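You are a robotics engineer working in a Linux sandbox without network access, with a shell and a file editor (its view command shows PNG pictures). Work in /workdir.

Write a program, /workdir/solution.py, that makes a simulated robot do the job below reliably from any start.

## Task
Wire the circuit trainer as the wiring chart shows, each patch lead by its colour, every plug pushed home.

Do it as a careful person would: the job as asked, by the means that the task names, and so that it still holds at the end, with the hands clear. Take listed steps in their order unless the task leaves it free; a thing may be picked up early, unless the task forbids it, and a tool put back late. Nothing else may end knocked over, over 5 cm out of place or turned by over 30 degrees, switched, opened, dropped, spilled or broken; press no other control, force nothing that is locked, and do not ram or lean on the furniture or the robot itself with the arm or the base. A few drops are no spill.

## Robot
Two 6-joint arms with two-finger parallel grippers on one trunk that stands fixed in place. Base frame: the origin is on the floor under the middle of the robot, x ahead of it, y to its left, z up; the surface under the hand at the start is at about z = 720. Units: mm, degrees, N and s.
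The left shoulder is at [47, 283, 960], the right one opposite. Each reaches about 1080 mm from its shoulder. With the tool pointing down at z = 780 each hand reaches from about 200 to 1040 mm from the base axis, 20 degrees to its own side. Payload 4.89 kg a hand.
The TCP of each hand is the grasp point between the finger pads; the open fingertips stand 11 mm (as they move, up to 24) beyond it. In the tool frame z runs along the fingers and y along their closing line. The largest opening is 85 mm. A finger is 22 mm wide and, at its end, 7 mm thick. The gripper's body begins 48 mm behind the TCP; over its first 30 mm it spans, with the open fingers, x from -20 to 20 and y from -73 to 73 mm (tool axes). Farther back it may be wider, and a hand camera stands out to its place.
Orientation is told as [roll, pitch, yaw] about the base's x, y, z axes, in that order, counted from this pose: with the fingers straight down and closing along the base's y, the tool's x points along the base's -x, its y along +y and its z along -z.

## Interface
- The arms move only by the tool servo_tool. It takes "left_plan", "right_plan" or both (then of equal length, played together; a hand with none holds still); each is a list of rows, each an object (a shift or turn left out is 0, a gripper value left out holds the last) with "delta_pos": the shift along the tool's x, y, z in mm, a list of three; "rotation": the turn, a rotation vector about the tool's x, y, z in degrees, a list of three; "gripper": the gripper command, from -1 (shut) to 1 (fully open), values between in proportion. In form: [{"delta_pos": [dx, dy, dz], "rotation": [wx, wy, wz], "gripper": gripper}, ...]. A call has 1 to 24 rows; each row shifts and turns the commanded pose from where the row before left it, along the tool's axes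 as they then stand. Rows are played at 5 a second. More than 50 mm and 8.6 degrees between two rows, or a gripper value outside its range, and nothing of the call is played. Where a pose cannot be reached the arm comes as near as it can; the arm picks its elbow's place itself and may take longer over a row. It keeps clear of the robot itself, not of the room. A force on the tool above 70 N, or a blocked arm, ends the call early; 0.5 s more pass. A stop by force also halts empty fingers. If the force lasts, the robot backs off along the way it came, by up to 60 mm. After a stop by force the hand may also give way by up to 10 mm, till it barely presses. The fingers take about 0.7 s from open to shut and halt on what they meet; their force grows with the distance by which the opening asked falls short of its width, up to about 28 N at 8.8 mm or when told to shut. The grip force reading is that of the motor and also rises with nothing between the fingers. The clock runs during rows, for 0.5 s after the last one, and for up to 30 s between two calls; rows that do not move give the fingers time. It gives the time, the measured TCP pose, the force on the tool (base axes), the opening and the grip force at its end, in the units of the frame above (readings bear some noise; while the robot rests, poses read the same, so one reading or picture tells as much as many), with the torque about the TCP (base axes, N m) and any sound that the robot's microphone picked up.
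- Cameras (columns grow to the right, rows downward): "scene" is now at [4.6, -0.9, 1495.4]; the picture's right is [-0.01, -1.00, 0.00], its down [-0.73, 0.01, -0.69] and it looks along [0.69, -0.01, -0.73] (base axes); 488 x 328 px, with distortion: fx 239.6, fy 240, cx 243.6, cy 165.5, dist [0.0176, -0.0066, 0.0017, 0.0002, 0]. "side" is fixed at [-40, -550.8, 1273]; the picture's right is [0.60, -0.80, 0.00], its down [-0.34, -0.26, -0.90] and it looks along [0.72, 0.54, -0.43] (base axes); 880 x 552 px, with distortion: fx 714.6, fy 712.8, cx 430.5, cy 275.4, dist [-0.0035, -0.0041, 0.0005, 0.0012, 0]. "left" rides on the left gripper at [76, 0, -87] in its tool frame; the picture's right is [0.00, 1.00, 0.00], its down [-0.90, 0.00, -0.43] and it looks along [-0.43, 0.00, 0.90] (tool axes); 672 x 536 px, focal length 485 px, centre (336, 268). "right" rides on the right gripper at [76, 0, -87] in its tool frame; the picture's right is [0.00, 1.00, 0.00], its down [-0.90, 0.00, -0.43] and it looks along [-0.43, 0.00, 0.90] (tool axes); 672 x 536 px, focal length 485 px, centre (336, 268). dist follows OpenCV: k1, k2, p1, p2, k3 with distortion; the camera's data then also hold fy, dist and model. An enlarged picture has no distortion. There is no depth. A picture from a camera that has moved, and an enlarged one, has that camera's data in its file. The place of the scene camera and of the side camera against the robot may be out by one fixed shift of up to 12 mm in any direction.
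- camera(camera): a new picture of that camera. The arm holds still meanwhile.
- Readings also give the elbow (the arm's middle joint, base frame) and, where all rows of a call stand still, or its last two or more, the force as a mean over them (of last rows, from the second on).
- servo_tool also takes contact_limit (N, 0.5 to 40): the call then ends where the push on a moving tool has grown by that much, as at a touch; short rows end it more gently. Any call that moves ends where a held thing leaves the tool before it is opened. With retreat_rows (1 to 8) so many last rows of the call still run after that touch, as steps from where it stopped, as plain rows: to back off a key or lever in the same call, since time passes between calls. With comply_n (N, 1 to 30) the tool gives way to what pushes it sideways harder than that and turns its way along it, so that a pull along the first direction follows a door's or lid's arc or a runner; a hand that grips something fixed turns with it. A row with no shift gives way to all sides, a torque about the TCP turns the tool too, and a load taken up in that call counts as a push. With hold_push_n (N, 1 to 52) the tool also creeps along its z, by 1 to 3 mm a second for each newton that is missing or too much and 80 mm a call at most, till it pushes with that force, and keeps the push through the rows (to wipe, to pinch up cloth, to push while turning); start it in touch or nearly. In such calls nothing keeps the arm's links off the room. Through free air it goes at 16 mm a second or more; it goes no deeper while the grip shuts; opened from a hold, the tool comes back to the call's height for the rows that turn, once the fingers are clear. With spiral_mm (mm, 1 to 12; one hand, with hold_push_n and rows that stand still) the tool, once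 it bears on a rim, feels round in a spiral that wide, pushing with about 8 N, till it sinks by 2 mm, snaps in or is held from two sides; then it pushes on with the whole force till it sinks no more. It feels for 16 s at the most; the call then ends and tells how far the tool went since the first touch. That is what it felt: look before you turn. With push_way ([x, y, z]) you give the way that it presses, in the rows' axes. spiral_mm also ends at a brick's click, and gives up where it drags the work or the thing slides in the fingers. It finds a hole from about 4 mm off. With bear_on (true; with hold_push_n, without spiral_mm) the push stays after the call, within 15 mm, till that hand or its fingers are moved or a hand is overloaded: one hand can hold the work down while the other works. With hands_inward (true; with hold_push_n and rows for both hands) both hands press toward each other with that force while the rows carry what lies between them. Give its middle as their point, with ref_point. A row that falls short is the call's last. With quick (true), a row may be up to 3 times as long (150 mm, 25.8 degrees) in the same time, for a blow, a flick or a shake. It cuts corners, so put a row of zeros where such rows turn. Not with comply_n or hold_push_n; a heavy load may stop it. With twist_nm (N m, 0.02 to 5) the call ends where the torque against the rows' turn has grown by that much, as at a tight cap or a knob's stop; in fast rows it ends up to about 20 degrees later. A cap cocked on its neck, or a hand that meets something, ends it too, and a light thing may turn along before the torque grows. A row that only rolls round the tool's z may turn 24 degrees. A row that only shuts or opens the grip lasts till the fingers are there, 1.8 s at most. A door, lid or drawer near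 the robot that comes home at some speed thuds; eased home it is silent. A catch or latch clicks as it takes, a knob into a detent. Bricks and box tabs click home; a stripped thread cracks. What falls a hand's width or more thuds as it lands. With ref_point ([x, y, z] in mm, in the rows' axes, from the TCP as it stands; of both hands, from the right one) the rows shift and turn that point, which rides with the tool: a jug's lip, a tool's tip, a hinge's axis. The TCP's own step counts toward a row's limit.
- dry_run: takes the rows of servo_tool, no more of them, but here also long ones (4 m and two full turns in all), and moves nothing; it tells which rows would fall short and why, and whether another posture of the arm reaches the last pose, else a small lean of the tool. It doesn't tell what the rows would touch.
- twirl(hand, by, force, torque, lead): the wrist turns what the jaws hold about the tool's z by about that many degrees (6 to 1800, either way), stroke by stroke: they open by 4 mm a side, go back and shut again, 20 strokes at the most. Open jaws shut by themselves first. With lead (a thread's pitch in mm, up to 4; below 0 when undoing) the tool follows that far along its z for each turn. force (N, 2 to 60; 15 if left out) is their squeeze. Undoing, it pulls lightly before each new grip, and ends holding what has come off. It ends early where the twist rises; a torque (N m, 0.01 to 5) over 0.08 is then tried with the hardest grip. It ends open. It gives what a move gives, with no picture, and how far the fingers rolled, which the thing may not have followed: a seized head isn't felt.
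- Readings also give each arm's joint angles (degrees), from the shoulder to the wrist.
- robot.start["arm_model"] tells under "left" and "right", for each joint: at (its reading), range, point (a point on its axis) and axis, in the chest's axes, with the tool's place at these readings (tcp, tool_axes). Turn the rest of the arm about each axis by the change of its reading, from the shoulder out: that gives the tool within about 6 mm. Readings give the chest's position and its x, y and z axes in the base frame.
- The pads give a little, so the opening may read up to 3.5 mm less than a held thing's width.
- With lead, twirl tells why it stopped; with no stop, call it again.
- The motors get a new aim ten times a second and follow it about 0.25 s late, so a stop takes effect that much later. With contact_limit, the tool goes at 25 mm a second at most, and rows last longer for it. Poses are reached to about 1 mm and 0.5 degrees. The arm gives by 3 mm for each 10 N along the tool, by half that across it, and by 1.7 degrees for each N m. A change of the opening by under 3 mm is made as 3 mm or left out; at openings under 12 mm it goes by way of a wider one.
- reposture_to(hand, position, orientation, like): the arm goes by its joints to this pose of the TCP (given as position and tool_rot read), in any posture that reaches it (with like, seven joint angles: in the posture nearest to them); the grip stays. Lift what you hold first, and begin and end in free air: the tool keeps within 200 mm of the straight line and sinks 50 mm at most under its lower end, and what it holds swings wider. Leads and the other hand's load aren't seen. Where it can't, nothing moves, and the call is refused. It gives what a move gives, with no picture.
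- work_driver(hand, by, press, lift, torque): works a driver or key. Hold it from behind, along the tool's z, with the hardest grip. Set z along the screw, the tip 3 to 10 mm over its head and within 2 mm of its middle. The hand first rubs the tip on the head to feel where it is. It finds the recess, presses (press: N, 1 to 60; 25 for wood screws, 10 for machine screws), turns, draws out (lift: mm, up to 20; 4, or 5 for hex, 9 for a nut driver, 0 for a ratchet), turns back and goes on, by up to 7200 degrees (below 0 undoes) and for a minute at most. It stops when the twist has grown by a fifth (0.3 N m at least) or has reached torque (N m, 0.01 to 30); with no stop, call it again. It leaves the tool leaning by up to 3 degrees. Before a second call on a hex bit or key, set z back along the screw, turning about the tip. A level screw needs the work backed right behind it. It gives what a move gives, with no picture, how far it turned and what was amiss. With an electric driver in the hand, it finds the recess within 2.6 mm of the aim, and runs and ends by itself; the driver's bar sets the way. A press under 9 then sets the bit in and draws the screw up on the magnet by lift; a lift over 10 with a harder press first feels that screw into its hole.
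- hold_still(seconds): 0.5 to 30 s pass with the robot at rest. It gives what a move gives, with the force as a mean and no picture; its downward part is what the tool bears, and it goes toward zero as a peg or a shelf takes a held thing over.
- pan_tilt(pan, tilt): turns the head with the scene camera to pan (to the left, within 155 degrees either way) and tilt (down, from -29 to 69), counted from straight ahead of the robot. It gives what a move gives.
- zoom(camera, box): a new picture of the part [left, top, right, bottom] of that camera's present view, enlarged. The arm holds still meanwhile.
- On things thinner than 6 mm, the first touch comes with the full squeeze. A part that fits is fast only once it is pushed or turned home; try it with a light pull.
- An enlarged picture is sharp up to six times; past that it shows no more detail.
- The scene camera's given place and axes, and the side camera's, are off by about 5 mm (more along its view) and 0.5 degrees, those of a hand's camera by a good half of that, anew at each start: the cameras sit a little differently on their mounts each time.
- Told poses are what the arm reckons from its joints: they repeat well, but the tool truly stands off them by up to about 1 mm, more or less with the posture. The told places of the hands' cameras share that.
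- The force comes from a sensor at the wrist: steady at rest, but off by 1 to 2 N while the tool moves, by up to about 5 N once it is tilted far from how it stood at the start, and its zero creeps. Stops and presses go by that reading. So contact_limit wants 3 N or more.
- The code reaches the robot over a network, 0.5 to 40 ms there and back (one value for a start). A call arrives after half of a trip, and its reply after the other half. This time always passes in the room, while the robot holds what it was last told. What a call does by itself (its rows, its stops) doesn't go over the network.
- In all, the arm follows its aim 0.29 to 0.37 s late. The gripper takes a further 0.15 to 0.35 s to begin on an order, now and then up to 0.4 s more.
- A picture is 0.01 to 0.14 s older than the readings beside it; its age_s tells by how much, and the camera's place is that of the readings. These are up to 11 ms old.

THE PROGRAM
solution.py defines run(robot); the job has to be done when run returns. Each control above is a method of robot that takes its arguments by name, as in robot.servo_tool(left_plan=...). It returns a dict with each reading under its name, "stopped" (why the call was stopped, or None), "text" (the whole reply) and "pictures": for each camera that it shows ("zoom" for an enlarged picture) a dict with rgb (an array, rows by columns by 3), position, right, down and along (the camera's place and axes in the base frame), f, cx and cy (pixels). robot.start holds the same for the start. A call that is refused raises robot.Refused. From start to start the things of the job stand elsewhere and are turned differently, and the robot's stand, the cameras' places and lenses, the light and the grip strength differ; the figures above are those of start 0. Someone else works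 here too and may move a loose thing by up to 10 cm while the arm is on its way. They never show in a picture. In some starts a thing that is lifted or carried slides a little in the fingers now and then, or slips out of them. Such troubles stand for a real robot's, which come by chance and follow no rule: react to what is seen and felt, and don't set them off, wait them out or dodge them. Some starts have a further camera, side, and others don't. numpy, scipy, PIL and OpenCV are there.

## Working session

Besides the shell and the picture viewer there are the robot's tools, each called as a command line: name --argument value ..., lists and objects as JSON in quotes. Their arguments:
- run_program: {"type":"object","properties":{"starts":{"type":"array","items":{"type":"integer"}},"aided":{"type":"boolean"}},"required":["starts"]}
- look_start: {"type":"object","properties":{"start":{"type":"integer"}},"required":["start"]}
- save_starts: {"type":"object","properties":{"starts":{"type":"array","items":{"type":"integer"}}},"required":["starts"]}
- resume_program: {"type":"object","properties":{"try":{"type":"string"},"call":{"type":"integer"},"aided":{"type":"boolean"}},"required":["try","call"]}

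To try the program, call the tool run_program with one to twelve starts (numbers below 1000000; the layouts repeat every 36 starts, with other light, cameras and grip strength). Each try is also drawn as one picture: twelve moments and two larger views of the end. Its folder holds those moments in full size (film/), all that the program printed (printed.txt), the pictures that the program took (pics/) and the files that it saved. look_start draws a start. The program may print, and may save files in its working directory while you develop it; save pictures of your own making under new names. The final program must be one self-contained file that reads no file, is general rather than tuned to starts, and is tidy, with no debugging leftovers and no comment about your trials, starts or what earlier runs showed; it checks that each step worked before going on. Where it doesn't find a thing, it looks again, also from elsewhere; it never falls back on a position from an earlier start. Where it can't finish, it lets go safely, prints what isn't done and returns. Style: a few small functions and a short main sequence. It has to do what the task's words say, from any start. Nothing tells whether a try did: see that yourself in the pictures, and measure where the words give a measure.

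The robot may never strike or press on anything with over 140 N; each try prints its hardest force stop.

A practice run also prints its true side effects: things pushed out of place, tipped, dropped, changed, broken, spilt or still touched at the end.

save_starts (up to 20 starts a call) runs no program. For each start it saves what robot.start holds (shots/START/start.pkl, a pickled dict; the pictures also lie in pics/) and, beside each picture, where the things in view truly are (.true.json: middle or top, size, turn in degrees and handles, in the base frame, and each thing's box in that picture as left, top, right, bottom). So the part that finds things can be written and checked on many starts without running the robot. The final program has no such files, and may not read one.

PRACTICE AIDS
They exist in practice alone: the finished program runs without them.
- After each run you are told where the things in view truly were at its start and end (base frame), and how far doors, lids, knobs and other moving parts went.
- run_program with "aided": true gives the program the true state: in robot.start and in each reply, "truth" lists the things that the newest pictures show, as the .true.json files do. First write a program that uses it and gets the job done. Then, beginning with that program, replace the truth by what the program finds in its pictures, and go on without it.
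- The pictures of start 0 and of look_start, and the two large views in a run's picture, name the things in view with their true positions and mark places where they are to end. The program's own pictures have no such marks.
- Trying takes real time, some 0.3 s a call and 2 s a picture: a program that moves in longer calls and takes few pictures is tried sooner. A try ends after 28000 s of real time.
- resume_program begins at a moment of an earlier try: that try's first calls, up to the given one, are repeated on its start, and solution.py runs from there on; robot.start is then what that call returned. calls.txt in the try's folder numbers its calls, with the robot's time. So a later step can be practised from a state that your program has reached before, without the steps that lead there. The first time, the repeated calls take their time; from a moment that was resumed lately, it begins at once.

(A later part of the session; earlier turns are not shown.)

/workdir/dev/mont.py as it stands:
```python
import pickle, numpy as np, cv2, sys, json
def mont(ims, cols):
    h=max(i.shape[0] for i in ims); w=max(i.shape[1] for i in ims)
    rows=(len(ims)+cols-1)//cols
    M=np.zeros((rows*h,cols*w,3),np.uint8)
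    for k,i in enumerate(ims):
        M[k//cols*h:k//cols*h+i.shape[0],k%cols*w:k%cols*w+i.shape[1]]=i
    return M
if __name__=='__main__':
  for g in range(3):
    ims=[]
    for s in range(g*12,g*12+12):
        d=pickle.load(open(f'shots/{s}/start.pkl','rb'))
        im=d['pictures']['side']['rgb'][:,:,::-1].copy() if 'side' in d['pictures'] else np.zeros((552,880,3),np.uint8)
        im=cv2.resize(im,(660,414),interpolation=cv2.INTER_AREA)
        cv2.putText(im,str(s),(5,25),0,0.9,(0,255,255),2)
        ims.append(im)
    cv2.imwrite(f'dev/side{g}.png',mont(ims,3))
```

```bash
cd /workdir && ls -la . src dev && wc -l src/*.py dev/*.py && cat src/a_base.py
```

```text
.:
total 60
drwxr-xr-x  8 agent agent  4096 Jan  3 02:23 .
drwxr-xr-x 22 root  root   4096 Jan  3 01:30 ..
drwxr-xr-x  2 agent agent  4096 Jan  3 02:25 dev
drwxr-xr-x  2 agent agent  4096 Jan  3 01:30 pics
drwxr-xr-x 23 agent agent  4096 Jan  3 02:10 runs
drwxr-xr-x 38 agent agent  4096 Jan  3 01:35 shots
-rw-r--r--  1 agent agent 24017 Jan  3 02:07 solution.py
drwxr-xr-x  2 agent agent  4096 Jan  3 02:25 src
drwxr-xr-x  3 agent agent  4096 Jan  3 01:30 start0

dev:
total 15572
drwxr-xr-x 2 agent agent    4096 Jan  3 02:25 .
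drwxr-xr-x 8 agent agent    4096 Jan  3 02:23 ..
-rw-r--r-- 1 agent agent 2039946 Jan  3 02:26 a.png
-rw-r--r-- 1 agent agent    2718 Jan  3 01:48 ba.py
-rw-r--r-- 1 agent agent     151 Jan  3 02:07 dbg.py
-rw-r--r-- 1 agent agent    2211 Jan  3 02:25 ev_plug.py
-rw-r--r-- 1 agent agent    1587 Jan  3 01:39 geo.py
-rw-r--r-- 1 agent agent    2039 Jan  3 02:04 geo2.py
-rw-r--r-- 1 agent agent    2970 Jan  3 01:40 kin.py
-rw-r--r-- 1 agent agent    2056 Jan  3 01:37 lib0.py
-rw-r--r-- 1 agent agent    2437 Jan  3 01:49 lib1.py
-rw-r--r-- 1 agent agent    1030 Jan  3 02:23 load.py
-rw-r--r-- 1 agent agent     786 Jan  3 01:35 mont.py
-rw-r--r-- 1 agent agent    1524 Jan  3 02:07 run_data.py
-rw-r--r-- 1 agent agent     388 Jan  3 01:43 showlog.py
-rw-r--r-- 1 agent agent 4693650 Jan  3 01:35 side0.png
-rw-r--r-- 1 agent agent 4561654 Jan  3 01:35 side1.png
-rw-r--r-- 1 agent agent 4581270 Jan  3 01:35 side2.png
-rw-r--r-- 1 agent agent     675 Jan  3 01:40 t1.py

src:
total 48
drwxr-xr-x 2 agent agent  4096 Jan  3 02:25 .
drwxr-xr-x 8 agent agent  4096 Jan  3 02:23 ..
-rw-r--r-- 1 agent agent 10866 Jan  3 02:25 a_base.py
-rw-r--r-- 1 agent agent  4339 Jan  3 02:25 b_hand.py
-rw-r--r-- 1 agent agent  7441 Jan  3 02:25 c_view.py
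-rw-r--r-- 1 agent agent 11567 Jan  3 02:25 d_plug.py
  252 src/a_base.py
   95 src/b_hand.py
  146 src/c_view.py
  206 src/d_plug.py
   47 dev/ba.py
    6 dev/dbg.py
   38 dev/ev_plug.py
   22 dev/geo.py
   27 dev/geo2.py
   61 dev/kin.py
   40 dev/lib0.py
   44 dev/lib1.py
   16 dev/load.py
   18 dev/mont.py
   26 dev/run_data.py
    6 dev/showlog.py
   14 dev/t1.py
 1064 total
"""Wires the circuit trainer as its wiring chart shows.

The hand cameras are calibrated on the trainer's sockets and the chart is read. Then, plug by
plug: find it from several views, take it so that it can be stood upright, set its pin into
the socket and press it home from above. A plug that lies too awkwardly for that is first
drawn into the open by its cord. Lengths are in mm, angles in degrees, forces in N.
"""
from collections import namedtuple
from itertools import product

import cv2
import numpy as np
from scipy import ndimage
from scipy.optimize import least_squares
from scipy.spatial import cKDTree
from scipy.spatial.transform import Rotation

UP = np.array([0.0, 0.0, 1.0])
SIDE = {"left": 1, "right": -1}

# The kit's frame: origin in the middle of the panel's face, x towards the devices, y to the left.
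TERMINALS = ("L", "95", "97", "13", "A1", "N", "96", "98", "14", "A2")
TERMINAL_INKS = ("red", "black", "black", "green", "yellow", "blue", "black", "black", "green", "yellow")
SOCKETS = np.array([[x, y, 0.0] for x in (-18, -62) for y in (125, 55, 5, -60, -125)])
SOCKET_RADIUS = 8.5
TABLE_Z, PANEL_HEIGHT = 720.0, 53.0
KIT_BOXES = np.array([
    [[-900, -1200, -90], [900, 1200, -53]],  # table
    [[-220, -370, -90], [110, 370, -44]],    # board
    [[40, 175, -90], [70, 355, -26]],        # racks
    [[40, -355, -90], [70, -175, -26]],
    [[-90, -160, -90], [90, 160, 0]],        # trainer
    [[21, 8, -9], [80, 59, 53]],             # relay
    [[21, -151, -9], [82, -99, 53]],         # contactor
    [[37, 112, -9], [63, 138, 17]],          # lamp
    [[34, -76, -9], [66, -42, 18]]], float)  # start button

# The chart's frame: origin in the middle of the card's lower edge, x into the card, z up along it.
CHART_RINGS = np.array([[0.0, y, z] for z in (194, 105) for y in (151, 62, -3, -85, -168)])
CHART_BOX = np.array([[-3.0, -213, -10], [40, 213, 305]])
CHART_LEAN = 30.0
COLOURS = ("red", "black", "yellow", "blue")

# A plug, measured from the middle of its body along its axis; the cord leaves sideways by a boot.
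PLUG_RADIUS, PLUG_HALF, PIN_LENGTH = 6.5, 17.0, 14.0
BOOT_AT, BOOT_END, CORD_RADIUS = 7.0, 17.0, 1.8

# The hand, in the tool's frame.
PAD_HALF, PAD_END = 11.0, 24.4
CAMERA_AT = np.array([76.0, 0.0, -87.0])
CAMERA_AXES = np.array([[0.0, -0.9033, -0.429], [1.0, 0.0, 0.0], [0.0, -0.429, 0.9033]])
TOOL_DOWN = np.diag([-1.0, 1.0, -1.0])


class Trouble(Exception):
    """A step did not work."""


# ---------------------------------------------------------------- geometry

def unit(v):
    v = np.asarray(v, float)
    return v / np.maximum(np.linalg.norm(v, axis=-1, keepdims=True), 1e-9)


def dot(a, b):
    return np.sum(a * b, axis=-1)


def norm(v):
    return np.linalg.norm(v, axis=-1)


def wrap(angle):
    return (angle + 180.0) % 360.0 - 180.0


def turn(vector):
    return Rotation.from_rotvec(vector, degrees=True).as_matrix()


def spin(angle):
    return turn(np.multiply.outer(angle, UP))


def square_to(v, axis):
    return unit(v - axis * dot(v, axis)[..., None])


def swing(a, b):
    """The shortest turn that takes direction a to direction b."""
    axis = np.cross(a, b)
    return turn(unit(axis) * np.degrees(np.arctan2(norm(axis), dot(a, b)))[..., None])


def around(axis, count):
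    """Evenly spread directions square to an axis."""
    first = square_to(np.eye(3)[np.argmin(np.abs(axis))], axis)
    angle = np.linspace(0, 2 * np.pi, count, endpoint=False)[:, None]
    return first * np.cos(angle) + np.cross(axis, first) * np.sin(angle)


def grid(*ranges):
    return np.stack(np.meshgrid(*ranges, indexing="ij"), -1).reshape(-1, len(ranges))


def box_distance(points, box):
    over = np.abs(points - box.mean(0).astype(points.dtype)) - ((box[1] - box[0]) / 2).astype(points.dtype)
    x, y, z = np.moveaxis(over, -1, 0)
    outside = np.sqrt(np.maximum(x, 0) ** 2 + np.maximum(y, 0) ** 2 + np.maximum(z, 0) ** 2)
    return outside + np.minimum(np.maximum(np.maximum(x, y), z), 0)


class Pose(namedtuple("Pose", "p R")):
    """A place and its axes, or a stack of them."""

    def world(self, points):
        return self.p[..., None, :] + np.asarray(points, float) @ np.swapaxes(self.R, -1, -2)

    def point(self, point):
        return self.p + self.R @ np.asarray(point, float)

    def local(self, points):
        return (points - self.p[..., None, :]) @ self.R

    def shifted(self, by):
        return Pose(self.p + by, self.R)

    def pick(self, index):
        return Pose(self.p[index], self.R[index])


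def stack(poses):
    return Pose(np.concatenate([pose.p.reshape(-1, 3) for pose in poses]),
                np.concatenate([pose.R.reshape(-1, 3, 3) for pose in poses]))


def stretch(start, goal, step, laps=0):
    """Poses on the straight way to a goal; the tool rolls the short way, or by so many laps more."""
    swung = Rotation.from_matrix(swing(start.R[:, 2], goal.R[:, 2])).as_rotvec(degrees=True)
    rest = (turn(swung) @ start.R).T @ goal.R
    roll = np.degrees(np.arctan2(rest[1, 0], rest[0, 0])) + 360 * laps
    count = int(max(1, np.ceil(norm(goal.p - start.p) / step), np.ceil(np.hypot(norm(swung), roll) / 8)))
    share = np.arange(1, count + 1) / count
    return Pose(start.p + np.outer(share, goal.p - start.p), turn(np.outer(share, swung)) @ start.R @ spin(share * roll))


# ---------------------------------------------------------------- the arm and what it must keep clear of

class Arm:
    """Closed-form kinematics of one arm, in the posture that it starts in."""

    def __init__(self, start, side):
        model, used = start["arm_model"][side], [0, 1, 3, 4, 5, 6]
        chest = np.array(start["chest position"])
        point, axis = np.array(model["point"])[used] + chest, np.array(model["axis"])[used]
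        tool = Pose(np.array(model["tcp"]) + chest, np.array(model["tool_axes"]).T)
        self.base, across = point[0], axis[1]
        self.hand_length = (tool.p - point[4]) @ tool.R[:, 2]
        wrist = tool.point([0, 0, -self.hand_length])
        links = np.array([point[2] - point[1], point[3] - point[2], wrist - point[4]])
        self.upper, self.fore, self.link = norm(np.cross(links, across))
        self.offset = (wrist - self.base) @ across
        self.sign = np.sign([axis[0, 2], 1, axis[2] @ across, axis[3] @ across,
                             axis[4] @ np.cross(across, UP), axis[5] @ tool.R[:, 2]])
        self.range = np.array(model["range"])[used]
        self.zero = np.array(model["at"])[used] - self.sign * self.angles(stack([tool]))[0][0]

    def angles(self, poses):
        tool = poses.R[..., 2]
        wrist = poses.p - self.hand_length * tool
        x, y, _ = (wrist - self.base).T
        heading = np.arctan2(y, x) - np.arcsin(np.clip(self.offset / np.hypot(x, y), -1, 1))
        out = np.stack([np.cos(heading), np.sin(heading), 0 * heading], -1)
        across = np.cross(UP, out)
        link = unit(np.cross(tool, across))
        knuckle = wrist - self.link * link
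        u, w = dot(knuckle - self.base, out), knuckle[:, 2] - self.base[2]
        bend = np.arccos(np.clip((u * u + w * w - self.upper ** 2 - self.fore ** 2) / (2 * self.upper * self.fore), -1, 1))
        lift = np.arctan2(u, w) - np.arctan2(self.fore * np.sin(bend), self.upper + self.fore * np.cos(bend))
        nod = np.arctan2(dot(link, out), link[:, 2]) - lift - bend
        sway = -np.arccos(np.clip(dot(tool, across), -1, 1))
        roll = np.arctan2(dot(link, poses.R[..., 1]), -dot(link, poses.R[..., 0]))
        spine = [wrist + 110 * tool, wrist + 55 * tool, wrist, wrist + 15 * link, knuckle,
                 knuckle - self.offset / 2 * across, knuckle - self.offset * across]
        return np.degrees(np.stack([heading, lift, bend, nod, sway, roll], -1)), np.stack(spine, 1)

    def solve(self, poses):
        """Joint angles, their least margin to a limit or a singular posture, and points along the wrist."""
        angles, spine = self.angles(poses)
        middle = self.range.mean(1)
        joints = middle + wrap(self.zero + self.sign * angles - middle)
        to_limit = np.minimum(joints - self.range[:, 0], self.range[:, 1] - joints).min(1)
        to_singular = np.minimum(angles[:, 2] - 15, 68 - np.abs(angles[:, 4] + 90))
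        return joints, np.minimum(to_limit, to_singular), spine


def hand_boxes(opening):
    """The hand as boxes in the tool's frame, each with the spacing at which it is probed."""
    gap = opening / 2
    end = PAD_END - 57 + np.sqrt(57 ** 2 - (gap - 6.5) ** 2)
    half = [([-PAD_HALF, gap, end - 14], [PAD_HALF, gap + 7, end], 4),
            ([-PAD_HALF, gap, end - 38], [PAD_HALF, gap + 7, end - 14], 12),
            ([-8, gap + 7, end - 38], [8, gap + 13, end - 6], 6),
            ([-15, gap, end - 70], [15, gap + 33, end - 40], 17),
            ([-21, 0, -95], [21, 64 + gap / 3, -52], 25)]
    mirrored = [([a[0], -b[1], a[2]], [b[0], -a[1], b[2]], spacing) for a, b, spacing in half]
    body = [([-58, -19, -130], [100, 19, -80], 25), ([-34, -38, -150], [34, 38, -92], 30)]
    return [(np.array([a, b], float), spacing) for a, b, spacing in half + mirrored + body]


def hand_points(opening):
    points = []
    for box, spacing in hand_boxes(opening):
        filled = grid(*[np.linspace(a, b, int(np.ceil((b - a) / spacing)) + 1) for a, b in box.T])
        points.append(filled[box_distance(filled, box) > -0.01])
    return np.concatenate(points)


def hand_distance(poses, opening, points, parts=slice(None)):
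    """For each pose, how near the hand comes to any of the points."""
    if not len(points):
        return np.full(len(poses.p), 99.0)
    local = poses.local(points).astype(np.float32)
    return np.min([box_distance(local, box).min(1) for box, _ in hand_boxes(opening)[parts]], 0)


class Room:
    """Where the kit and the chart stand."""

    def __init__(self, kit, chart):
        self.kit, self.chart = kit, chart

    def socket(self, name):
        return self.kit.point(SOCKETS[TERMINALS.index(name)])

    def kit_distance(self, points, boxes=KIT_BOXES):
        local = self.kit.local(points).astype(np.float32)
        return np.min([box_distance(local, box) for box in boxes], 0)

    def chart_distance(self, points):
        return box_distance(self.chart.local(points), CHART_BOX)

    def clearance(self, arm, poses, opening):
        """For each pose, the gap between the robot and the fixed things; below 0 where it is out of reach."""
        _, margin, spine = arm.solve(poses)
        points = poses.world(hand_points(opening))
        hand = np.minimum(self.kit_distance(points), self.chart_distance(points) - 4).min(1)
        wrist = np.minimum(self.kit_distance(spine), self.chart_distance(spine)) - [45, 48, 65, 65, 70, 60, 70]
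        trunk = norm(spine[..., :2]) - 240
        return np.where(margin > 3, np.minimum(hand, np.minimum(wrist, trunk).min(1)), -99.0)
```

```bash
cd /workdir && cat src/b_hand.py src/c_view.py
```

```text
class Hand:
    """Moves one hand and takes its pictures."""

    def __init__(self, robot, side):
        self.robot, self.side, self.arm = robot, side, Arm(robot.start, side)
        self.reply, self.opening, self.mount = robot.start, 85.0, np.zeros(6)
        self.white = np.ones(3)
        self.aim = self.pose

    @property
    def pose(self):
        turned = Rotation.from_euler("xyz", self.reply[self.side + "_tool_rot"], degrees=True).as_matrix()
        return Pose(np.array(self.reply[self.side + "_position"], float), turned @ TOOL_DOWN)

    @property
    def force(self):
        return np.array(self.reply[self.side + "_force"], float)

    @property
    def width(self):
        return self.reply[self.side + "_width"]

    def play(self, rows, **options):
        """Plays rows; tells why they were stopped, or None."""
        for first in range(0, len(rows), 24):
            self.reply = self.robot.servo_tool(**{self.side + "_plan": rows[first:first + 24]}, **options)
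            if self.reply["stopped"]:
                self.aim = self.pose
                return self.reply["stopped"]
        return None

    def follow(self, path, rest=0, **options):
        before = stack([self.aim, path.pick(slice(-1))])
        shifts = np.einsum("nji,nj->ni", before.R, path.p - before.p)
        turns = Rotation.from_matrix(np.swapaxes(before.R, 1, 2) @ path.R).as_rotvec(degrees=True)
        self.aim = path.pick(-1)
        rows = [{"delta_pos": s.tolist(), "rotation": t.tolist()} for s, t in zip(shifts, turns)]
        return self.play(rows + [{}] * rest, **options)

    def move(self, goal, step=40.0, **options):
        return self.follow(stretch(self.aim, goal, step), **options)

    def grip(self, opening):
        self.opening = opening
        self.play([{"gripper": opening / 42.5 - 1}])

    def route(self, room, goal, start=None, step=45.0, lifts=(0, 60, 140, 240), margin=10.0):
        """A clear path to the goal: straight, or up, across and down."""
        start = start or self.aim
        ends = room.clearance(self.arm, stack([start, goal]), self.opening)
        for lift, laps in product(lifts, (0, 1, -1)):
            top = max(start.p[2], goal.p[2]) + lift
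            a, b = (pose.shifted(UP * (top - pose.p[2]) * (lift > 0)) for pose in (start, goal))
            across = stretch(a, b, step, laps)
            path = stack([stretch(start, a, step), across, stretch(b, goal, step)]) if lift else across
            joints = self.arm.solve(stack([start, path]))[0]
            if np.abs(np.diff(joints, axis=0)).max() < 40:
                if room.clearance(self.arm, path, self.opening).min() > min(margin, max(ends.min(), 1) - 1):
                    return path
        return None

    def go(self, room, goal, rest=0, **options):
        path = self.route(room, goal, **options)
        if path is None:
            raise Trouble("no clear way for the %s hand" % self.side)
        stopped = self.follow(path, rest)
        if stopped or norm(self.pose.p - goal.p) > 8:
            self.aim = self.pose
            raise Trouble("the %s hand did not arrive (%s)" % (self.side, stopped or "out of reach"))

    def park(self, room):
        spot = Pose(np.array([400.0, 520.0 * SIDE[self.side], 1090.0]), TOOL_DOWN)
        if norm(self.aim.p - spot.p) > 5:
            self.go(room, spot)

    def picture(self, box=None):
        if box is None:
            picture = self.robot.camera(camera=self.side)["pictures"][self.side]
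        else:
            picture = self.robot.zoom(camera=self.side, box=box)["pictures"]["zoom"]
        return View(picture, self)

    def look(self, room, target, lean, distance, yaws=(0, -25, 25, -50, 50)):
        """A picture of the target from that far, leaning by (towards the robot, to the left) degrees."""
        along = turn([-lean[1], -lean[0], 0]) @ -UP
        for extra, yaw in product((0, 40, 90, 160), yaws):
            level = spin(yaw * SIDE[self.side]) @ TOOL_DOWN
            axes = swing(level @ CAMERA_AXES[:, 2], along) @ level
            goal = Pose(target - along * (distance + extra) - axes @ CAMERA_AT, axes)
            if room.clearance(self.arm, stack([goal]), self.opening)[0] > 25 and self.route(room, goal):
                self.go(room, goal, rest=1)
                return self.picture()
        return None


# ---------------------------------------------------------------- pictures, the panel and the chart

class View:
    """A picture and the pinhole camera that took it."""

    def __init__(self, picture, hand=None):
        self.rgb, self.f = np.asarray(picture["rgb"], np.float32), picture["f"]
        self.centre = np.array([picture["cx"], picture["cy"]]) - 0.5
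        self.told = Pose(np.array(picture["position"]), np.stack([picture[k] for k in ("right", "down", "along")], 1))
        self.white, self.opening = (hand.white, hand.width) if hand else (np.ones(3), None)
        self.remount(hand.mount if hand else np.zeros(6))
        self.maps = {}

    def remount(self, mount):
        self.camera = Pose(self.told.point(mount[:3]), self.told.R @ turn(mount[3:]))

    @property
    def tool(self):
        axes = self.told.R @ CAMERA_AXES.T
        return Pose(self.told.p - axes @ CAMERA_AT, axes)

    def project(self, points):
        local = (points - self.camera.p) @ self.camera.R
        return self.f * local[..., :2] / np.maximum(local[..., 2:], 1) + self.centre

    def scale(self, points):
        """Pixels to the mm at these points."""
        return self.f / np.maximum((points - self.camera.p) @ self.camera.R[:, 2], 1)

    def sample(self, image, points, outside=0.0, order=1):
        pixels = self.project(points)
        return ndimage.map_coordinates(image, [pixels[..., 1], pixels[..., 0]], order=order, cval=outside)


def inks(rgb, window):
    """How much each pixel looks like each printing ink, judged against the white near it."""
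    size = (int(window) | 1,) * 2
    white = cv2.blur(cv2.dilate(cv2.blur(rgb, (3, 3)), np.ones(size, np.uint8)), size)
    r, g, b = np.moveaxis(rgb / (white + 5), -1, 0)
    found = {"red": (r - np.maximum(g, b)) / 0.45, "blue": (b - np.maximum(r, g)) / 0.2,
             "green": (g - np.maximum(r, b)) / 0.15, "yellow": np.minimum((g - b) / 0.35, (r - b) / 0.45),
             "black": (0.85 - np.maximum(np.maximum(r, g), b)) / 0.4}
    return {ink: np.clip(amount, 0, 1) for ink, amount in found.items()}


def standing_at(places, height, lean=0.0):
    """Poses from rows of x, y and yaw."""
    places = np.asarray(places, float)
    return Pose(np.concatenate([places[..., :2], np.full_like(places[..., :1], height)], -1),
                spin(places[..., 2]) @ turn([0, lean, 0]))


def find_marks(view, marks, height, lean, middle, reach):
    """The x, y and yaw at which the ten coloured terminal marks best fit the picture, and how well."""
    scale = view.scale(standing_at(middle, height, lean).point(marks.mean(0)))
    maps, best, quality = inks(view.rgb, 36 * scale), np.array(middle, float), 0.0
    weights = np.array([0.4 if ink == "black" else 1.0 for ink in TERMINAL_INKS])
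    for span, step in ((reach, (7, 7, 3)), ((12, 12, 5), (1, 1, 0.5))):
        places = best + grid(*[np.arange(-s, s + 0.1, d) for s, d in zip(span, step)])
        points = standing_at(places, height, lean).world(marks)
        spots = {ink: cv2.GaussianBlur(m, (0, 0), 6 * scale) - cv2.GaussianBlur(m, (0, 0), 16 * scale) for ink, m in maps.items()}
        found = np.stack([view.sample(spots[ink], points[:, i]) for i, ink in enumerate(TERMINAL_INKS)], 1)
        score = np.sqrt(np.clip(found, 0, 0.5)) @ weights / weights.sum()
        best, quality = places[np.argmax(score)], score.max()
    return best, quality


def socket_centre(view, guess):
    """Where the rim of a socket's disc puts its centre on the panel, or None if too little of it shows."""
    dimmest, rays, centre = view.rgb.min(2), around(UP, 48), guess.copy()
    for span in (4.5, 3.0, 1.5):
        radii = SOCKET_RADIUS + np.arange(-span, span, 0.1)
        profile = view.sample(dimmest, centre + rays[:, None] * radii[:, None], np.nan)
        rise = np.nan_to_num(profile[:, 8:] - profile[:, :-8])
        peak = np.maximum(rise - rise.max(1, keepdims=True) / 2, 0)
        seen = rise.max(1) > 8
        if seen.sum() < 26:
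            return None
        rim = (peak[seen] @ radii[4:-4]) / peak[seen].sum(1)
        fit = least_squares(lambda x: rim - rays[seen, :2] @ x[:2] - x[2], [0, 0, SOCKET_RADIUS], loss="cauchy", f_scale=0.3)
        centre[:2] += fit.x[:2]
    return centre if np.sum(np.abs(fit.fun) < 0.35) >= 26 and abs(fit.x[2] - SOCKET_RADIUS) < 0.9 else None


def seen_sockets(view, kit):
    centres = [socket_centre(view, guess) for guess in kit.world(SOCKETS)]
    return [(index, centre) for index, centre in enumerate(centres) if centre is not None]


def place_of(pose):
    return np.array([pose.p[0], pose.p[1], np.degrees(np.arctan2(-pose.R[0, 1], pose.R[1, 1]))])


def find_panel(view, kit, reach=(35, 35, 6)):
    """The kit's exact pose in a hand's picture and the sockets that show it, or None."""
    place, quality = find_marks(view, SOCKETS, kit.p[2], 0, place_of(kit), reach)
    seen = seen_sockets(view, standing_at(place, kit.p[2]))
    if len(seen) < 4:
        return None
    index, centres = (np.array(column) for column in zip(*seen))
    fit = least_squares(lambda x: (standing_at(x, kit.p[2]).world(SOCKETS[index]) - centres).ravel(), place, loss="soft_l1")
    return standing_at(fit.x, kit.p[2]), index, view.project(centres)


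def calibrate(hand, room):
    """Finds how the hand's camera truly sits, what white looks like to it, and the kit's pose."""
    side, sightings = SIDE[hand.side], []
    for lean, distance, yaw in (((20, 0), 330, 0), ((45, 0), 250, 0), ((25, 30 * side), 250, -50),
                                ((5, 10 * side), 230, -100), ((15, -20 * side), 280, 40), ((20, 0), 260, 0)):
        view = hand.look(room, room.kit.point(SOCKETS.mean(0)), lean, distance, yaws=(yaw, 0.7 * yaw))
        found = view and find_panel(view, room.kit)
        if found:
            room.kit = found[0]
            sightings.append((view, found[1], found[2]))

    def misfit(x):
        sockets = standing_at(x[6:9], x[9]).world(SOCKETS)
        for view, _, _ in sightings:
            view.remount(x[:6])
        return np.concatenate([(view.project(sockets[index]) - pixels).ravel() for view, index, pixels in sightings])

    if len(sightings) < 4:
        raise Trouble("the panel was not seen well enough")
    fit = least_squares(misfit, np.r_[hand.mount, place_of(room.kit), room.kit.p[2]], loss="soft_l1")
    if np.percentile(np.abs(fit.fun), 85) > 1.5:
        raise Trouble("the views of the panel disagree")
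    hand.mount, room.kit = fit.x[:6], standing_at(fit.x[6:9], fit.x[9])
    view, face = sightings[0][0], room.kit.world(grid(np.arange(-80, 0, 5), np.arange(-150, 150, 5), [0]))
    white = np.array([np.median(view.sample(view.rgb[..., c], face)) for c in range(3)])
    hand.white = white / white.mean()
    return fit.fun.std(), len(sightings)


def head_view(robot):
    """An enlarged picture of the table's middle from the head camera."""
    return View(robot.zoom(camera="scene", box=[122, 40, 366, 204])["pictures"]["zoom"])


def find_room(view):
    """The kit and the chart, roughly, from a head camera's picture, or None."""
    kit, kit_quality = find_marks(view, SOCKETS, TABLE_Z + PANEL_HEIGHT, 0, (620, 0, 0), (280, 320, 24))
    chart, chart_quality = find_marks(view, CHART_RINGS, TABLE_Z, CHART_LEAN, kit + (200, 0, 0), (150, 280, 36))
    print(kit, kit_quality, chart, chart_quality)
    return Room(standing_at(kit, TABLE_Z + PANEL_HEIGHT), standing_at(chart, TABLE_Z, CHART_LEAN))
```

```bash
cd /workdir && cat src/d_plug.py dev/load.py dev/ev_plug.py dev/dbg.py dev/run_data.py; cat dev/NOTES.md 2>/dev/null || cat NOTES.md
```

```text
# ---------------------------------------------------------------- finding plugs and cords

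Plug = namedtuple("Plug", "centre pin boot score")


def tint(view, colour):
    """A picture that is high where a lead's colour is."""
    if ("tint", colour) not in view.maps:
        r, g, b = np.moveaxis(cv2.GaussianBlur(view.rgb, (0, 0), 0.7) / view.white.astype(np.float32), -1, 0)
        level = np.maximum(np.maximum(r, g), b) + 12
        view.maps["tint", colour] = {
            "red": lambda: np.minimum(r - 2 * g + b, r - g) / level / 0.6,
            "blue": lambda: (b - np.maximum(r, g)) / level / 0.42,
            "yellow": lambda: np.minimum(2 * g - r - b, r - b - np.maximum(g - r, 0) * 3) / level / 0.5,
            "black": lambda: -np.log(level - 6) / 0.9}[colour]()
    return view.maps["tint", colour]


def likeness(view, colour, scale):
    """0 to 1: how surely each pixel belongs to a lead of that colour."""
    if ("likeness", colour) not in view.maps:
        amount = tint(view, colour)
        if colour == "black":
            disc = cv2.getStructuringElement(cv2.MORPH_ELLIPSE, (int(30 * scale) | 1,) * 2)
            darker = amount - cv2.morphologyEx(cv2.blur(amount, (3, 3)), cv2.MORPH_OPEN, disc)
            r, g, b = np.moveaxis(cv2.GaussianBlur(view.rgb, (0, 0), 1.0) / view.white.astype(np.float32), -1, 0)
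            coloured = np.abs(r - b) / (np.maximum(r, b) + 15)
            amount = darker * np.clip((0.42 - coloured) / 0.2, 0, 1)
        view.maps["likeness", colour] = np.clip((amount - 0.3) / 0.35, 0, 1).astype(np.float32)
    return view.maps["likeness", colour]


def free_depth(view, room):
    """How deep each pixel sees before it meets the kit; 0 where fingers or the trainer's devices are."""
    if "depth" not in view.maps:
        height, width = view.rgb.shape[:2]
        pixels = grid(np.arange(0.5, height, 2), np.arange(0.5, width, 2))[:, ::-1]
        rays = np.c_[(pixels - view.centre) / view.f, np.ones(len(pixels))] @ view.camera.R.T @ room.kit.R
        origin, inverse = room.kit.local(view.camera.p[None])[0], (1 / (rays.T + 1e-9)).astype(np.float32)
        depth = np.full(len(pixels), 2000.0, np.float32)
        for index, box in enumerate(KIT_BOXES):
            a, b = (box - origin).astype(np.float32)[:, :, None] * inverse
            enter, leave = np.minimum(a, b).max(0), np.maximum(a, b).min(0)
            depth = np.where((enter < leave) & (enter > 0), np.minimum(depth, enter if index < 5 else 0), depth)
        depth = cv2.resize(depth.reshape(height // 2, -1), (width, height), interpolation=cv2.INTER_NEAREST)
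        for box, _ in hand_boxes(view.opening)[:4] + hand_boxes(view.opening)[5:9]:
            corners = view.project(view.tool.world(grid(*(box + [[-1.5], [1.5]]).T)))
            cv2.fillConvexPoly(depth, cv2.convexHull(np.clip(corners, -5000, 5000).astype(np.int32)), 0)
        view.maps["depth"] = depth
    return view.maps["depth"]


def visible(view, room, points):
    return view.sample(free_depth(view, room), points, order=0) > view.f / view.scale(points) - 1.5


def outline(view, centre, axis):
    """Points on the outline of a plug's body as this camera sees it, and the outward direction at each."""
    sight = centre - view.camera.p
    depth = square_to(sight, axis)
    across, lean = np.cross(axis, depth), PLUG_RADIUS / max(sight @ depth, 2 * PLUG_RADIUS)
    points, outward = [], []
    for sign in (1, -1):
        rim = sign * across * np.sqrt(1 - lean ** 2) - depth * lean
        along = np.linspace(1.5 - PLUG_HALF, PLUG_HALF - 1.5, 14)[:, None]
        points.append(centre + along * axis + PLUG_RADIUS * rim)
        outward.append(np.tile(rim, (14, 1)))
        end = centre + sign * PLUG_HALF * axis
        shows = (end - view.camera.p) @ axis * sign < 0
        angle = np.radians(np.linspace(-60, 60, 9))[:, None]
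        rims = np.sin(angle) * across + np.cos(angle) * depth * (1 if shows else -1)
        points.append(end + PLUG_RADIUS * rims)
        normals = np.cross(np.cross(axis, rims), points[-1] - view.camera.p)
        outward.append(unit(normals) * np.sign(normals @ axis * sign)[:, None])
    return np.concatenate(points), np.concatenate(outward)


def edge_offsets(view, image, points, outward, span):
    """How far out from each point the picture's value falls most steeply, and by how much it falls."""
    step = 0.5 / view.scale(points.mean(0))
    offsets = np.arange(-span - 3 * step, span + 3.5 * step, step)
    profile = view.sample(image, points[:, None] + outward[:, None] * offsets[:, None], np.nan)
    fall, offsets = np.nan_to_num(profile[:, :-6] - profile[:, 6:]), offsets[3:-3]
    best = np.argmax(fall * (1 - 0.5 * (offsets / span) ** 2), 1)
    strength = fall[np.arange(len(best)), best]
    near = np.abs(np.arange(len(offsets)) - best[:, None]) <= 4
    peak = np.maximum(fall - strength[:, None] / 2, 0) * near + 1e-9
    return peak @ offsets / peak.sum(1), strength


def fit_body(views, room, colour, centre, axis, spans=(5, 4, 3, 2, 1.5)):
    """Fits the body's outline to the edges in all views; gives the centre, the axis and the share that fits."""
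    for span in spans:
        rows, gaps, weights = [], [], []
        for view in views:
            points, outward = outline(view, centre, axis)
            gap, strength = edge_offsets(view, tint(view, colour), points, outward, span)
            seen = visible(view, room, points + 1.5 * outward) | visible(view, room, points + 3 * UP)
            rows.append(np.c_[outward, np.cross(points - centre, outward) / PLUG_HALF][seen])
            gaps.append(gap[seen])
            weights.append(np.clip(strength[seen] / 0.3, 0, 1))
        rows, gaps, weights, change = np.concatenate(rows), np.concatenate(gaps), np.concatenate(weights), np.zeros(6)
        for tolerance in (span, span / 2, span / 3, span / 4):
            trust = weights / (1 + ((gaps - rows @ change) / tolerance) ** 2) ** 2
            change = np.linalg.solve(rows.T @ (rows * trust[:, None]) + 0.2 * np.eye(6), rows.T @ (trust * gaps))
        centre, axis = centre + change[:3], turn(np.degrees(change[3:] / PLUG_HALF)) @ axis
    return centre, axis, np.sum(weights * (np.abs(gaps - rows @ change) < 0.7)) / max(len(gaps), 70)


def votes(views, room, images, points):
    """The mean of the pictures over the views that see each point, and how many those are."""
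    seen = np.array([visible(view, room, points) for view in views])
    values = np.array([view.sample(image, points) for view, image in zip(views, images)])
    return (values * seen).sum(0) / np.maximum(seen.sum(0), 1), seen.sum(0)


def pin_evidence(views, room, centre, axis):
    """How clearly a thin pin stands out beyond the body in that direction."""
    found, line = [], centre + np.outer(PLUG_HALF + np.arange(2, PIN_LENGTH - 1.5), axis)
    for view in views:
        across = unit(np.cross(axis, centre - view.camera.p))
        strip = line[:, None] + np.outer(np.arange(-3.2, 3.3, 0.4), across)
        rgb = np.log(np.stack([view.sample(view.rgb[..., c], strip, 100) for c in range(3)], -1) + 15)
        seen = visible(view, room, line) & ~behind_body(view, centre, axis, line)
        if seen.sum() >= 4:
            profile = np.median(rgb[seen], 0)
            inner = profile[5:12, None]
            found.append(np.minimum(norm(inner - profile[:2]).min(1), norm(inner - profile[-2:]).min(1)).max())
    return np.mean(np.minimum(found, 0.8)) / 0.8 if found else 0.3


def behind_body(view, centre, axis, points):
    """Which points fall on the body in this picture."""
    body = cv2.convexHull(view.project(outline(view, centre, axis)[0]).astype(np.float32))
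    margin = 0.8 * view.scale(centre)
    inside = [cv2.pointPolygonTest(body, (float(u), float(v)), True) > -margin for u, v in view.project(points).reshape(-1, 2)]
    return np.reshape(inside, points.shape[:-1])


def boot_evidence(views, room, colour, centre, axis):
    """The likeliest direction of the boot if the pin points that way, and how well it shows."""
    ways = around(axis, 48)
    points = centre + BOOT_AT * axis + ways[:, None] * np.arange(8.5, BOOT_END + 1, 1.5)[:, None]
    total, count = 0.0, 0.0
    for view in views:
        seen = visible(view, room, points) & ~behind_body(view, centre, axis, points)
        image = likeness(view, colour, view.scale(centre))
        total, count = total + (view.sample(image, points) * seen).sum(1), count + seen.sum(1)
    score = (total + 1.0) / (count + 3.0) * (room.kit_distance(points[:, -1]) > -0.5)
    score = ndimage.gaussian_filter1d(score, 0.8, mode="wrap")
    return ways[np.argmax(score)], score.max()


def orient(views, room, colour, centre, axis, score):
    """Tells the pin's end from the top by the pin and by where the boot sits."""
    choices = []
    for pin in (axis, -axis):
        boot, boot_score = boot_evidence(views, room, colour, centre, pin)
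        buried = room.kit_distance(centre[None] + (PLUG_HALF + 9) * pin)[0] < -1.5
        evidence = boot_score + pin_evidence(views, room, centre, pin) - 2 * buried + 6 * (pin[2] < -0.9)
        choices.append((evidence, Plug(centre, pin, boot, score)))
    choices.sort(key=lambda choice: -choice[0])
    print('   orient %.2f %.2f' % (choices[0][0], choices[1][0]), end='')
    return choices[0][1]


def plug_points(plug):
    """Points along the body's axis."""
    return plug.centre + np.outer(np.linspace(-11, 11, 6), plug.pin)


def find_plugs(views, room, colour, middle, reach):
    """The plugs of one colour that the views show within reach of a place, best first."""
    span, ways = np.arange(-reach, reach, 3.5), unit(grid(*[np.arange(-3, 4)] * 2, np.arange(4)))
    ways = np.unique(ways[norm(ways) > 0].round(3), axis=0)
    points = grid(middle[0] + span, middle[1] + span, room.kit.p[2] + np.arange(-46.5, 30, 3.5))
    cores = []
    for view in views:
        scale = view.scale(middle)
        disc = cv2.getStructuringElement(cv2.MORPH_ELLIPSE, (int(6 * scale) | 1,) * 2)
        cores.append(cv2.erode(cv2.GaussianBlur(likeness(view, colour, scale), (0, 0), 1.2 * scale), disc))
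    points = points[np.sum([view.sample(core, points, order=0) > 0.3 for view, core in zip(views, cores)], 0) >= 2]
    points = points[(room.kit_distance(points) > 4) & (room.chart_distance(points) > 3)]
    vote, count = votes(views, room, cores, points)
    vote *= np.minimum(count, 3) / 3
    fits = []
    for _ in range(10):
        if not len(vote) or vote.max() < 0.25:
            break
        seed = points[np.argmax(vote)]
        vote[norm(points - seed) < 11] = 0
        centres = seed + ways[:, None] * np.arange(-12, 13, 3)[:, None]
        lines = centres[:, :, None] + ways[:, None, None] * np.linspace(-13, 13, 7)[:, None]
        filled = (votes(views, room, cores, lines)[0] * (room.kit_distance(lines.reshape(-1, 3)) > 3).reshape(lines.shape[:-1])).mean(2)
        way, shift = np.unravel_index(np.argmax(filled), filled.shape)
        centre, axis, share = fit_body(views, room, colour, centres[way, shift], ways[way])
        body = plug_points(Plug(centre, axis, None, 0))
        if room.kit_distance(body).min() > 3.5:
            fits.append(Plug(centre, axis, None, share * np.sqrt(votes(views, room, cores, body)[0].mean())))
    plugs = []
    for fit in sorted(fits, key=lambda fit: -fit.score):
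        if fit.score > 0.15 and all(cKDTree(plug_points(plug)).query(plug_points(fit))[0].min() > 9 for plug in plugs):
            plugs.append(orient(views, room, colour, fit.centre, fit.pin, fit.score))
    return plugs

import sys,glob,pickle,time,os
sys.path.insert(0,'/workdir/dev')
from mont import mont
for f in sorted(glob.glob('/workdir/src/*.py')): exec(compile(open(f).read(),f,'exec'))
np.set_printoptions(suppress=True,precision=2,linewidth=180)
def unconv(x):
    if isinstance(x,dict) and 'rgb' in x:
        v=View.__new__(View); v.__dict__.update(x); v.rgb=v.rgb.astype(np.float32); v.told=Pose(*v.told); v.camera=Pose(*v.camera); v.maps={}; return v
    if isinstance(x,tuple) and len(x)==2 and isinstance(x[0],np.ndarray): return Pose(*x)
    if isinstance(x,list): return [unconv(y) for y in x]
    return x
DATA={int(p.split('start')[1].split('/')[0]):p for p in glob.glob('/workdir/runs/00[89]_*/data.pkl')}
def load(s): return {k:unconv(v) for k,v in pickle.load(open(DATA[s],'rb')).items()}
def bgr(v): return np.ascontiguousarray(v.rgb[:,:,::-1].astype(np.uint8))
def show(ims,cols,sc=1,name='a'):
    cv2.imwrite(f'/workdir/dev/{name}.png',mont([cv2.resize(i,None,fx=sc,fy=sc,interpolation=cv2.INTER_AREA) for i in ims],cols))
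exec(open('/workdir/dev/load.py').read())
kind=sys.argv[1]; starts=eval(sys.argv[2]) if len(sys.argv)>2 else sorted(DATA)
P=print
import io
def print(*a,**k): buf.append(a[0])
def draw(v,plugs):
    im=bgr(v)
    for p in plugs:
        for q in v.project(outline(v,p.centre,p.pin)[0]): cv2.circle(im,tuple(q.round().astype(int)),1,(0,255,0),-1)
        for a,b,c in ((p.centre+17*p.pin,p.centre+31*p.pin,(255,0,255)),(p.centre+7*p.pin+7*p.boot,p.centre+7*p.pin+17*p.boot,(255,255,0))):
            cv2.line(im,*[tuple(v.project(x).round().astype(int)) for x in (a,b)],c,1)
    return im
bad=[];n=0;errs=[];good=[];false=[];marg=[]
for s in starts:
    D=load(s)
    for col in COLOURS:
        side='left' if col in('red','black') else 'right'
        room=Room(D['kit',side],D['chartpose'])
        T=[t for t in D['truth'] if t['name']==col+' patch plug']
        views=[v for v in (D['close',col] if kind=='close' else D['wide',side]) if v]
        mid=np.array(T[0]['centre']) if kind=='close' else room.kit.point([40,290*SIDE[side],-40])
        buf=[];t0=time.time(); plugs=find_plugs(views,room,col,mid,60 if kind=='close' else 210); dt=time.time()-t0
        used=set()
        for k,t in enumerate(T):
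            d=[norm(p.centre+7*p.pin-t['centre']) for p in plugs]
            i=int(np.argmin(d)) if d else -1
            if i>=0 and d[i]<20: used.add(i)
            if k and kind=='close': continue
            if i<0 or d[i]>2.5:
                P(s,col,'BAD',t['centre'],t['tilt'],np.round(d,1),[round(p.score,2) for p in plugs],buf)
                c=views[0].project(np.array(t['centre'])).astype(int)
                for v in views[:3]:
                    c=np.clip(v.project(np.array(t['centre'])).astype(int),80,[592,456]); bad.append(draw(v,plugs)[c[1]-80:c[1]+80,c[0]-80:c[0]+80])
            else:
                errs.append(d[i]); good.append(plugs[i].score); a=buf[i].split(); marg.append(float(a[1])-float(a[2]))
        false+=[(s,col,round(float(p.score),2)) for i,p in enumerate(plugs) if i not in used]
P('n',len(errs),'err',np.percentile(errs,[50,90,100]),'score',np.sort(good)[:8],np.median(good),'margin',np.sort(marg)[:8],'false',false,'dt',dt)
if bad: show(bad[:36],9,1.3)

import pickle, time
LOG=open('dbg.txt','w')
def log(*a): print(*a,file=LOG,flush=True)
print_=print
def print(*a,**k): print_(*a,file=LOG,flush=True)
def run(robot):
    hands={s:Hand(robot,s) for s in SIDE}
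    for h in hands.values():
        h.move(Pose(np.r_[h.aim.p[:2],1100.],TOOL_DOWN)); h.move(Pose(np.array([400.0, 520.0 * SIDE[h.side], 1090.0]), TOOL_DOWN))
    D={}
    r=robot.zoom(camera="scene", box=[122, 40, 366, 204]); D['truth']=r['truth']
    D['head']=View(r['pictures']['zoom'])
    t=time.time(); room=find_room(D['head']); print('t',time.time()-t)
    print([(t['centre'],t['yaw']) for t in r['truth'] if 'patch' not in t['name']])
    for s,h in hands.items():
        print(s,calibrate(h,room),h.mount.round(2),h.white.round(2),place_of(room.kit).round(2),room.kit.p[2])
        sd=SIDE[s]
        D['chart',s]=h.look(room,room.chart.point([0,0,140]),(55,10*sd),480)
        D['wide',s]=[h.look(room,room.kit.point([40,290*sd,-40]),lean,380) for lean in((20,0),(0,-18),(-8,18))]
        for col in (('red','black') if sd>0 else ('yellow','blue')):
            P=[t['centre'] for t in r['truth'] if t['name']==col+' patch plug']
            D['close',col]=[h.look(room,np.array(P[0]),lean,220) for lean in((25,0),(0,-25),(0,25),(-12,0))]
        D['kit',s]=room.kit
        h.park(room)
    D['chartpose']=room.chart
    def conv(x):
        if isinstance(x,View): return dict(vars(x),rgb=x.rgb.astype(np.uint8),told=tuple(x.told),camera=tuple(x.camera))
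        if isinstance(x,Pose): return tuple(x)
        if isinstance(x,list): return [conv(y) for y in x]
        return x
    pickle.dump({k:conv(v) for k,v in D.items()},open('data.pkl','wb'))
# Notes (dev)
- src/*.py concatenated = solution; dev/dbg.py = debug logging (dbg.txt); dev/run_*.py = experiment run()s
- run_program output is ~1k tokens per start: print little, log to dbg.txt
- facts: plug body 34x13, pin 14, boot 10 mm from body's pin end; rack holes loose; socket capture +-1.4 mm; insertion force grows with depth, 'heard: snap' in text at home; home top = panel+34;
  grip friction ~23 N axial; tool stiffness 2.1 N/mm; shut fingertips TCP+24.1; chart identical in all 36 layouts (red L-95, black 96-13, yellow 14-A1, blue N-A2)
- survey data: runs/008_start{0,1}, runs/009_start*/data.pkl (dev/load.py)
```

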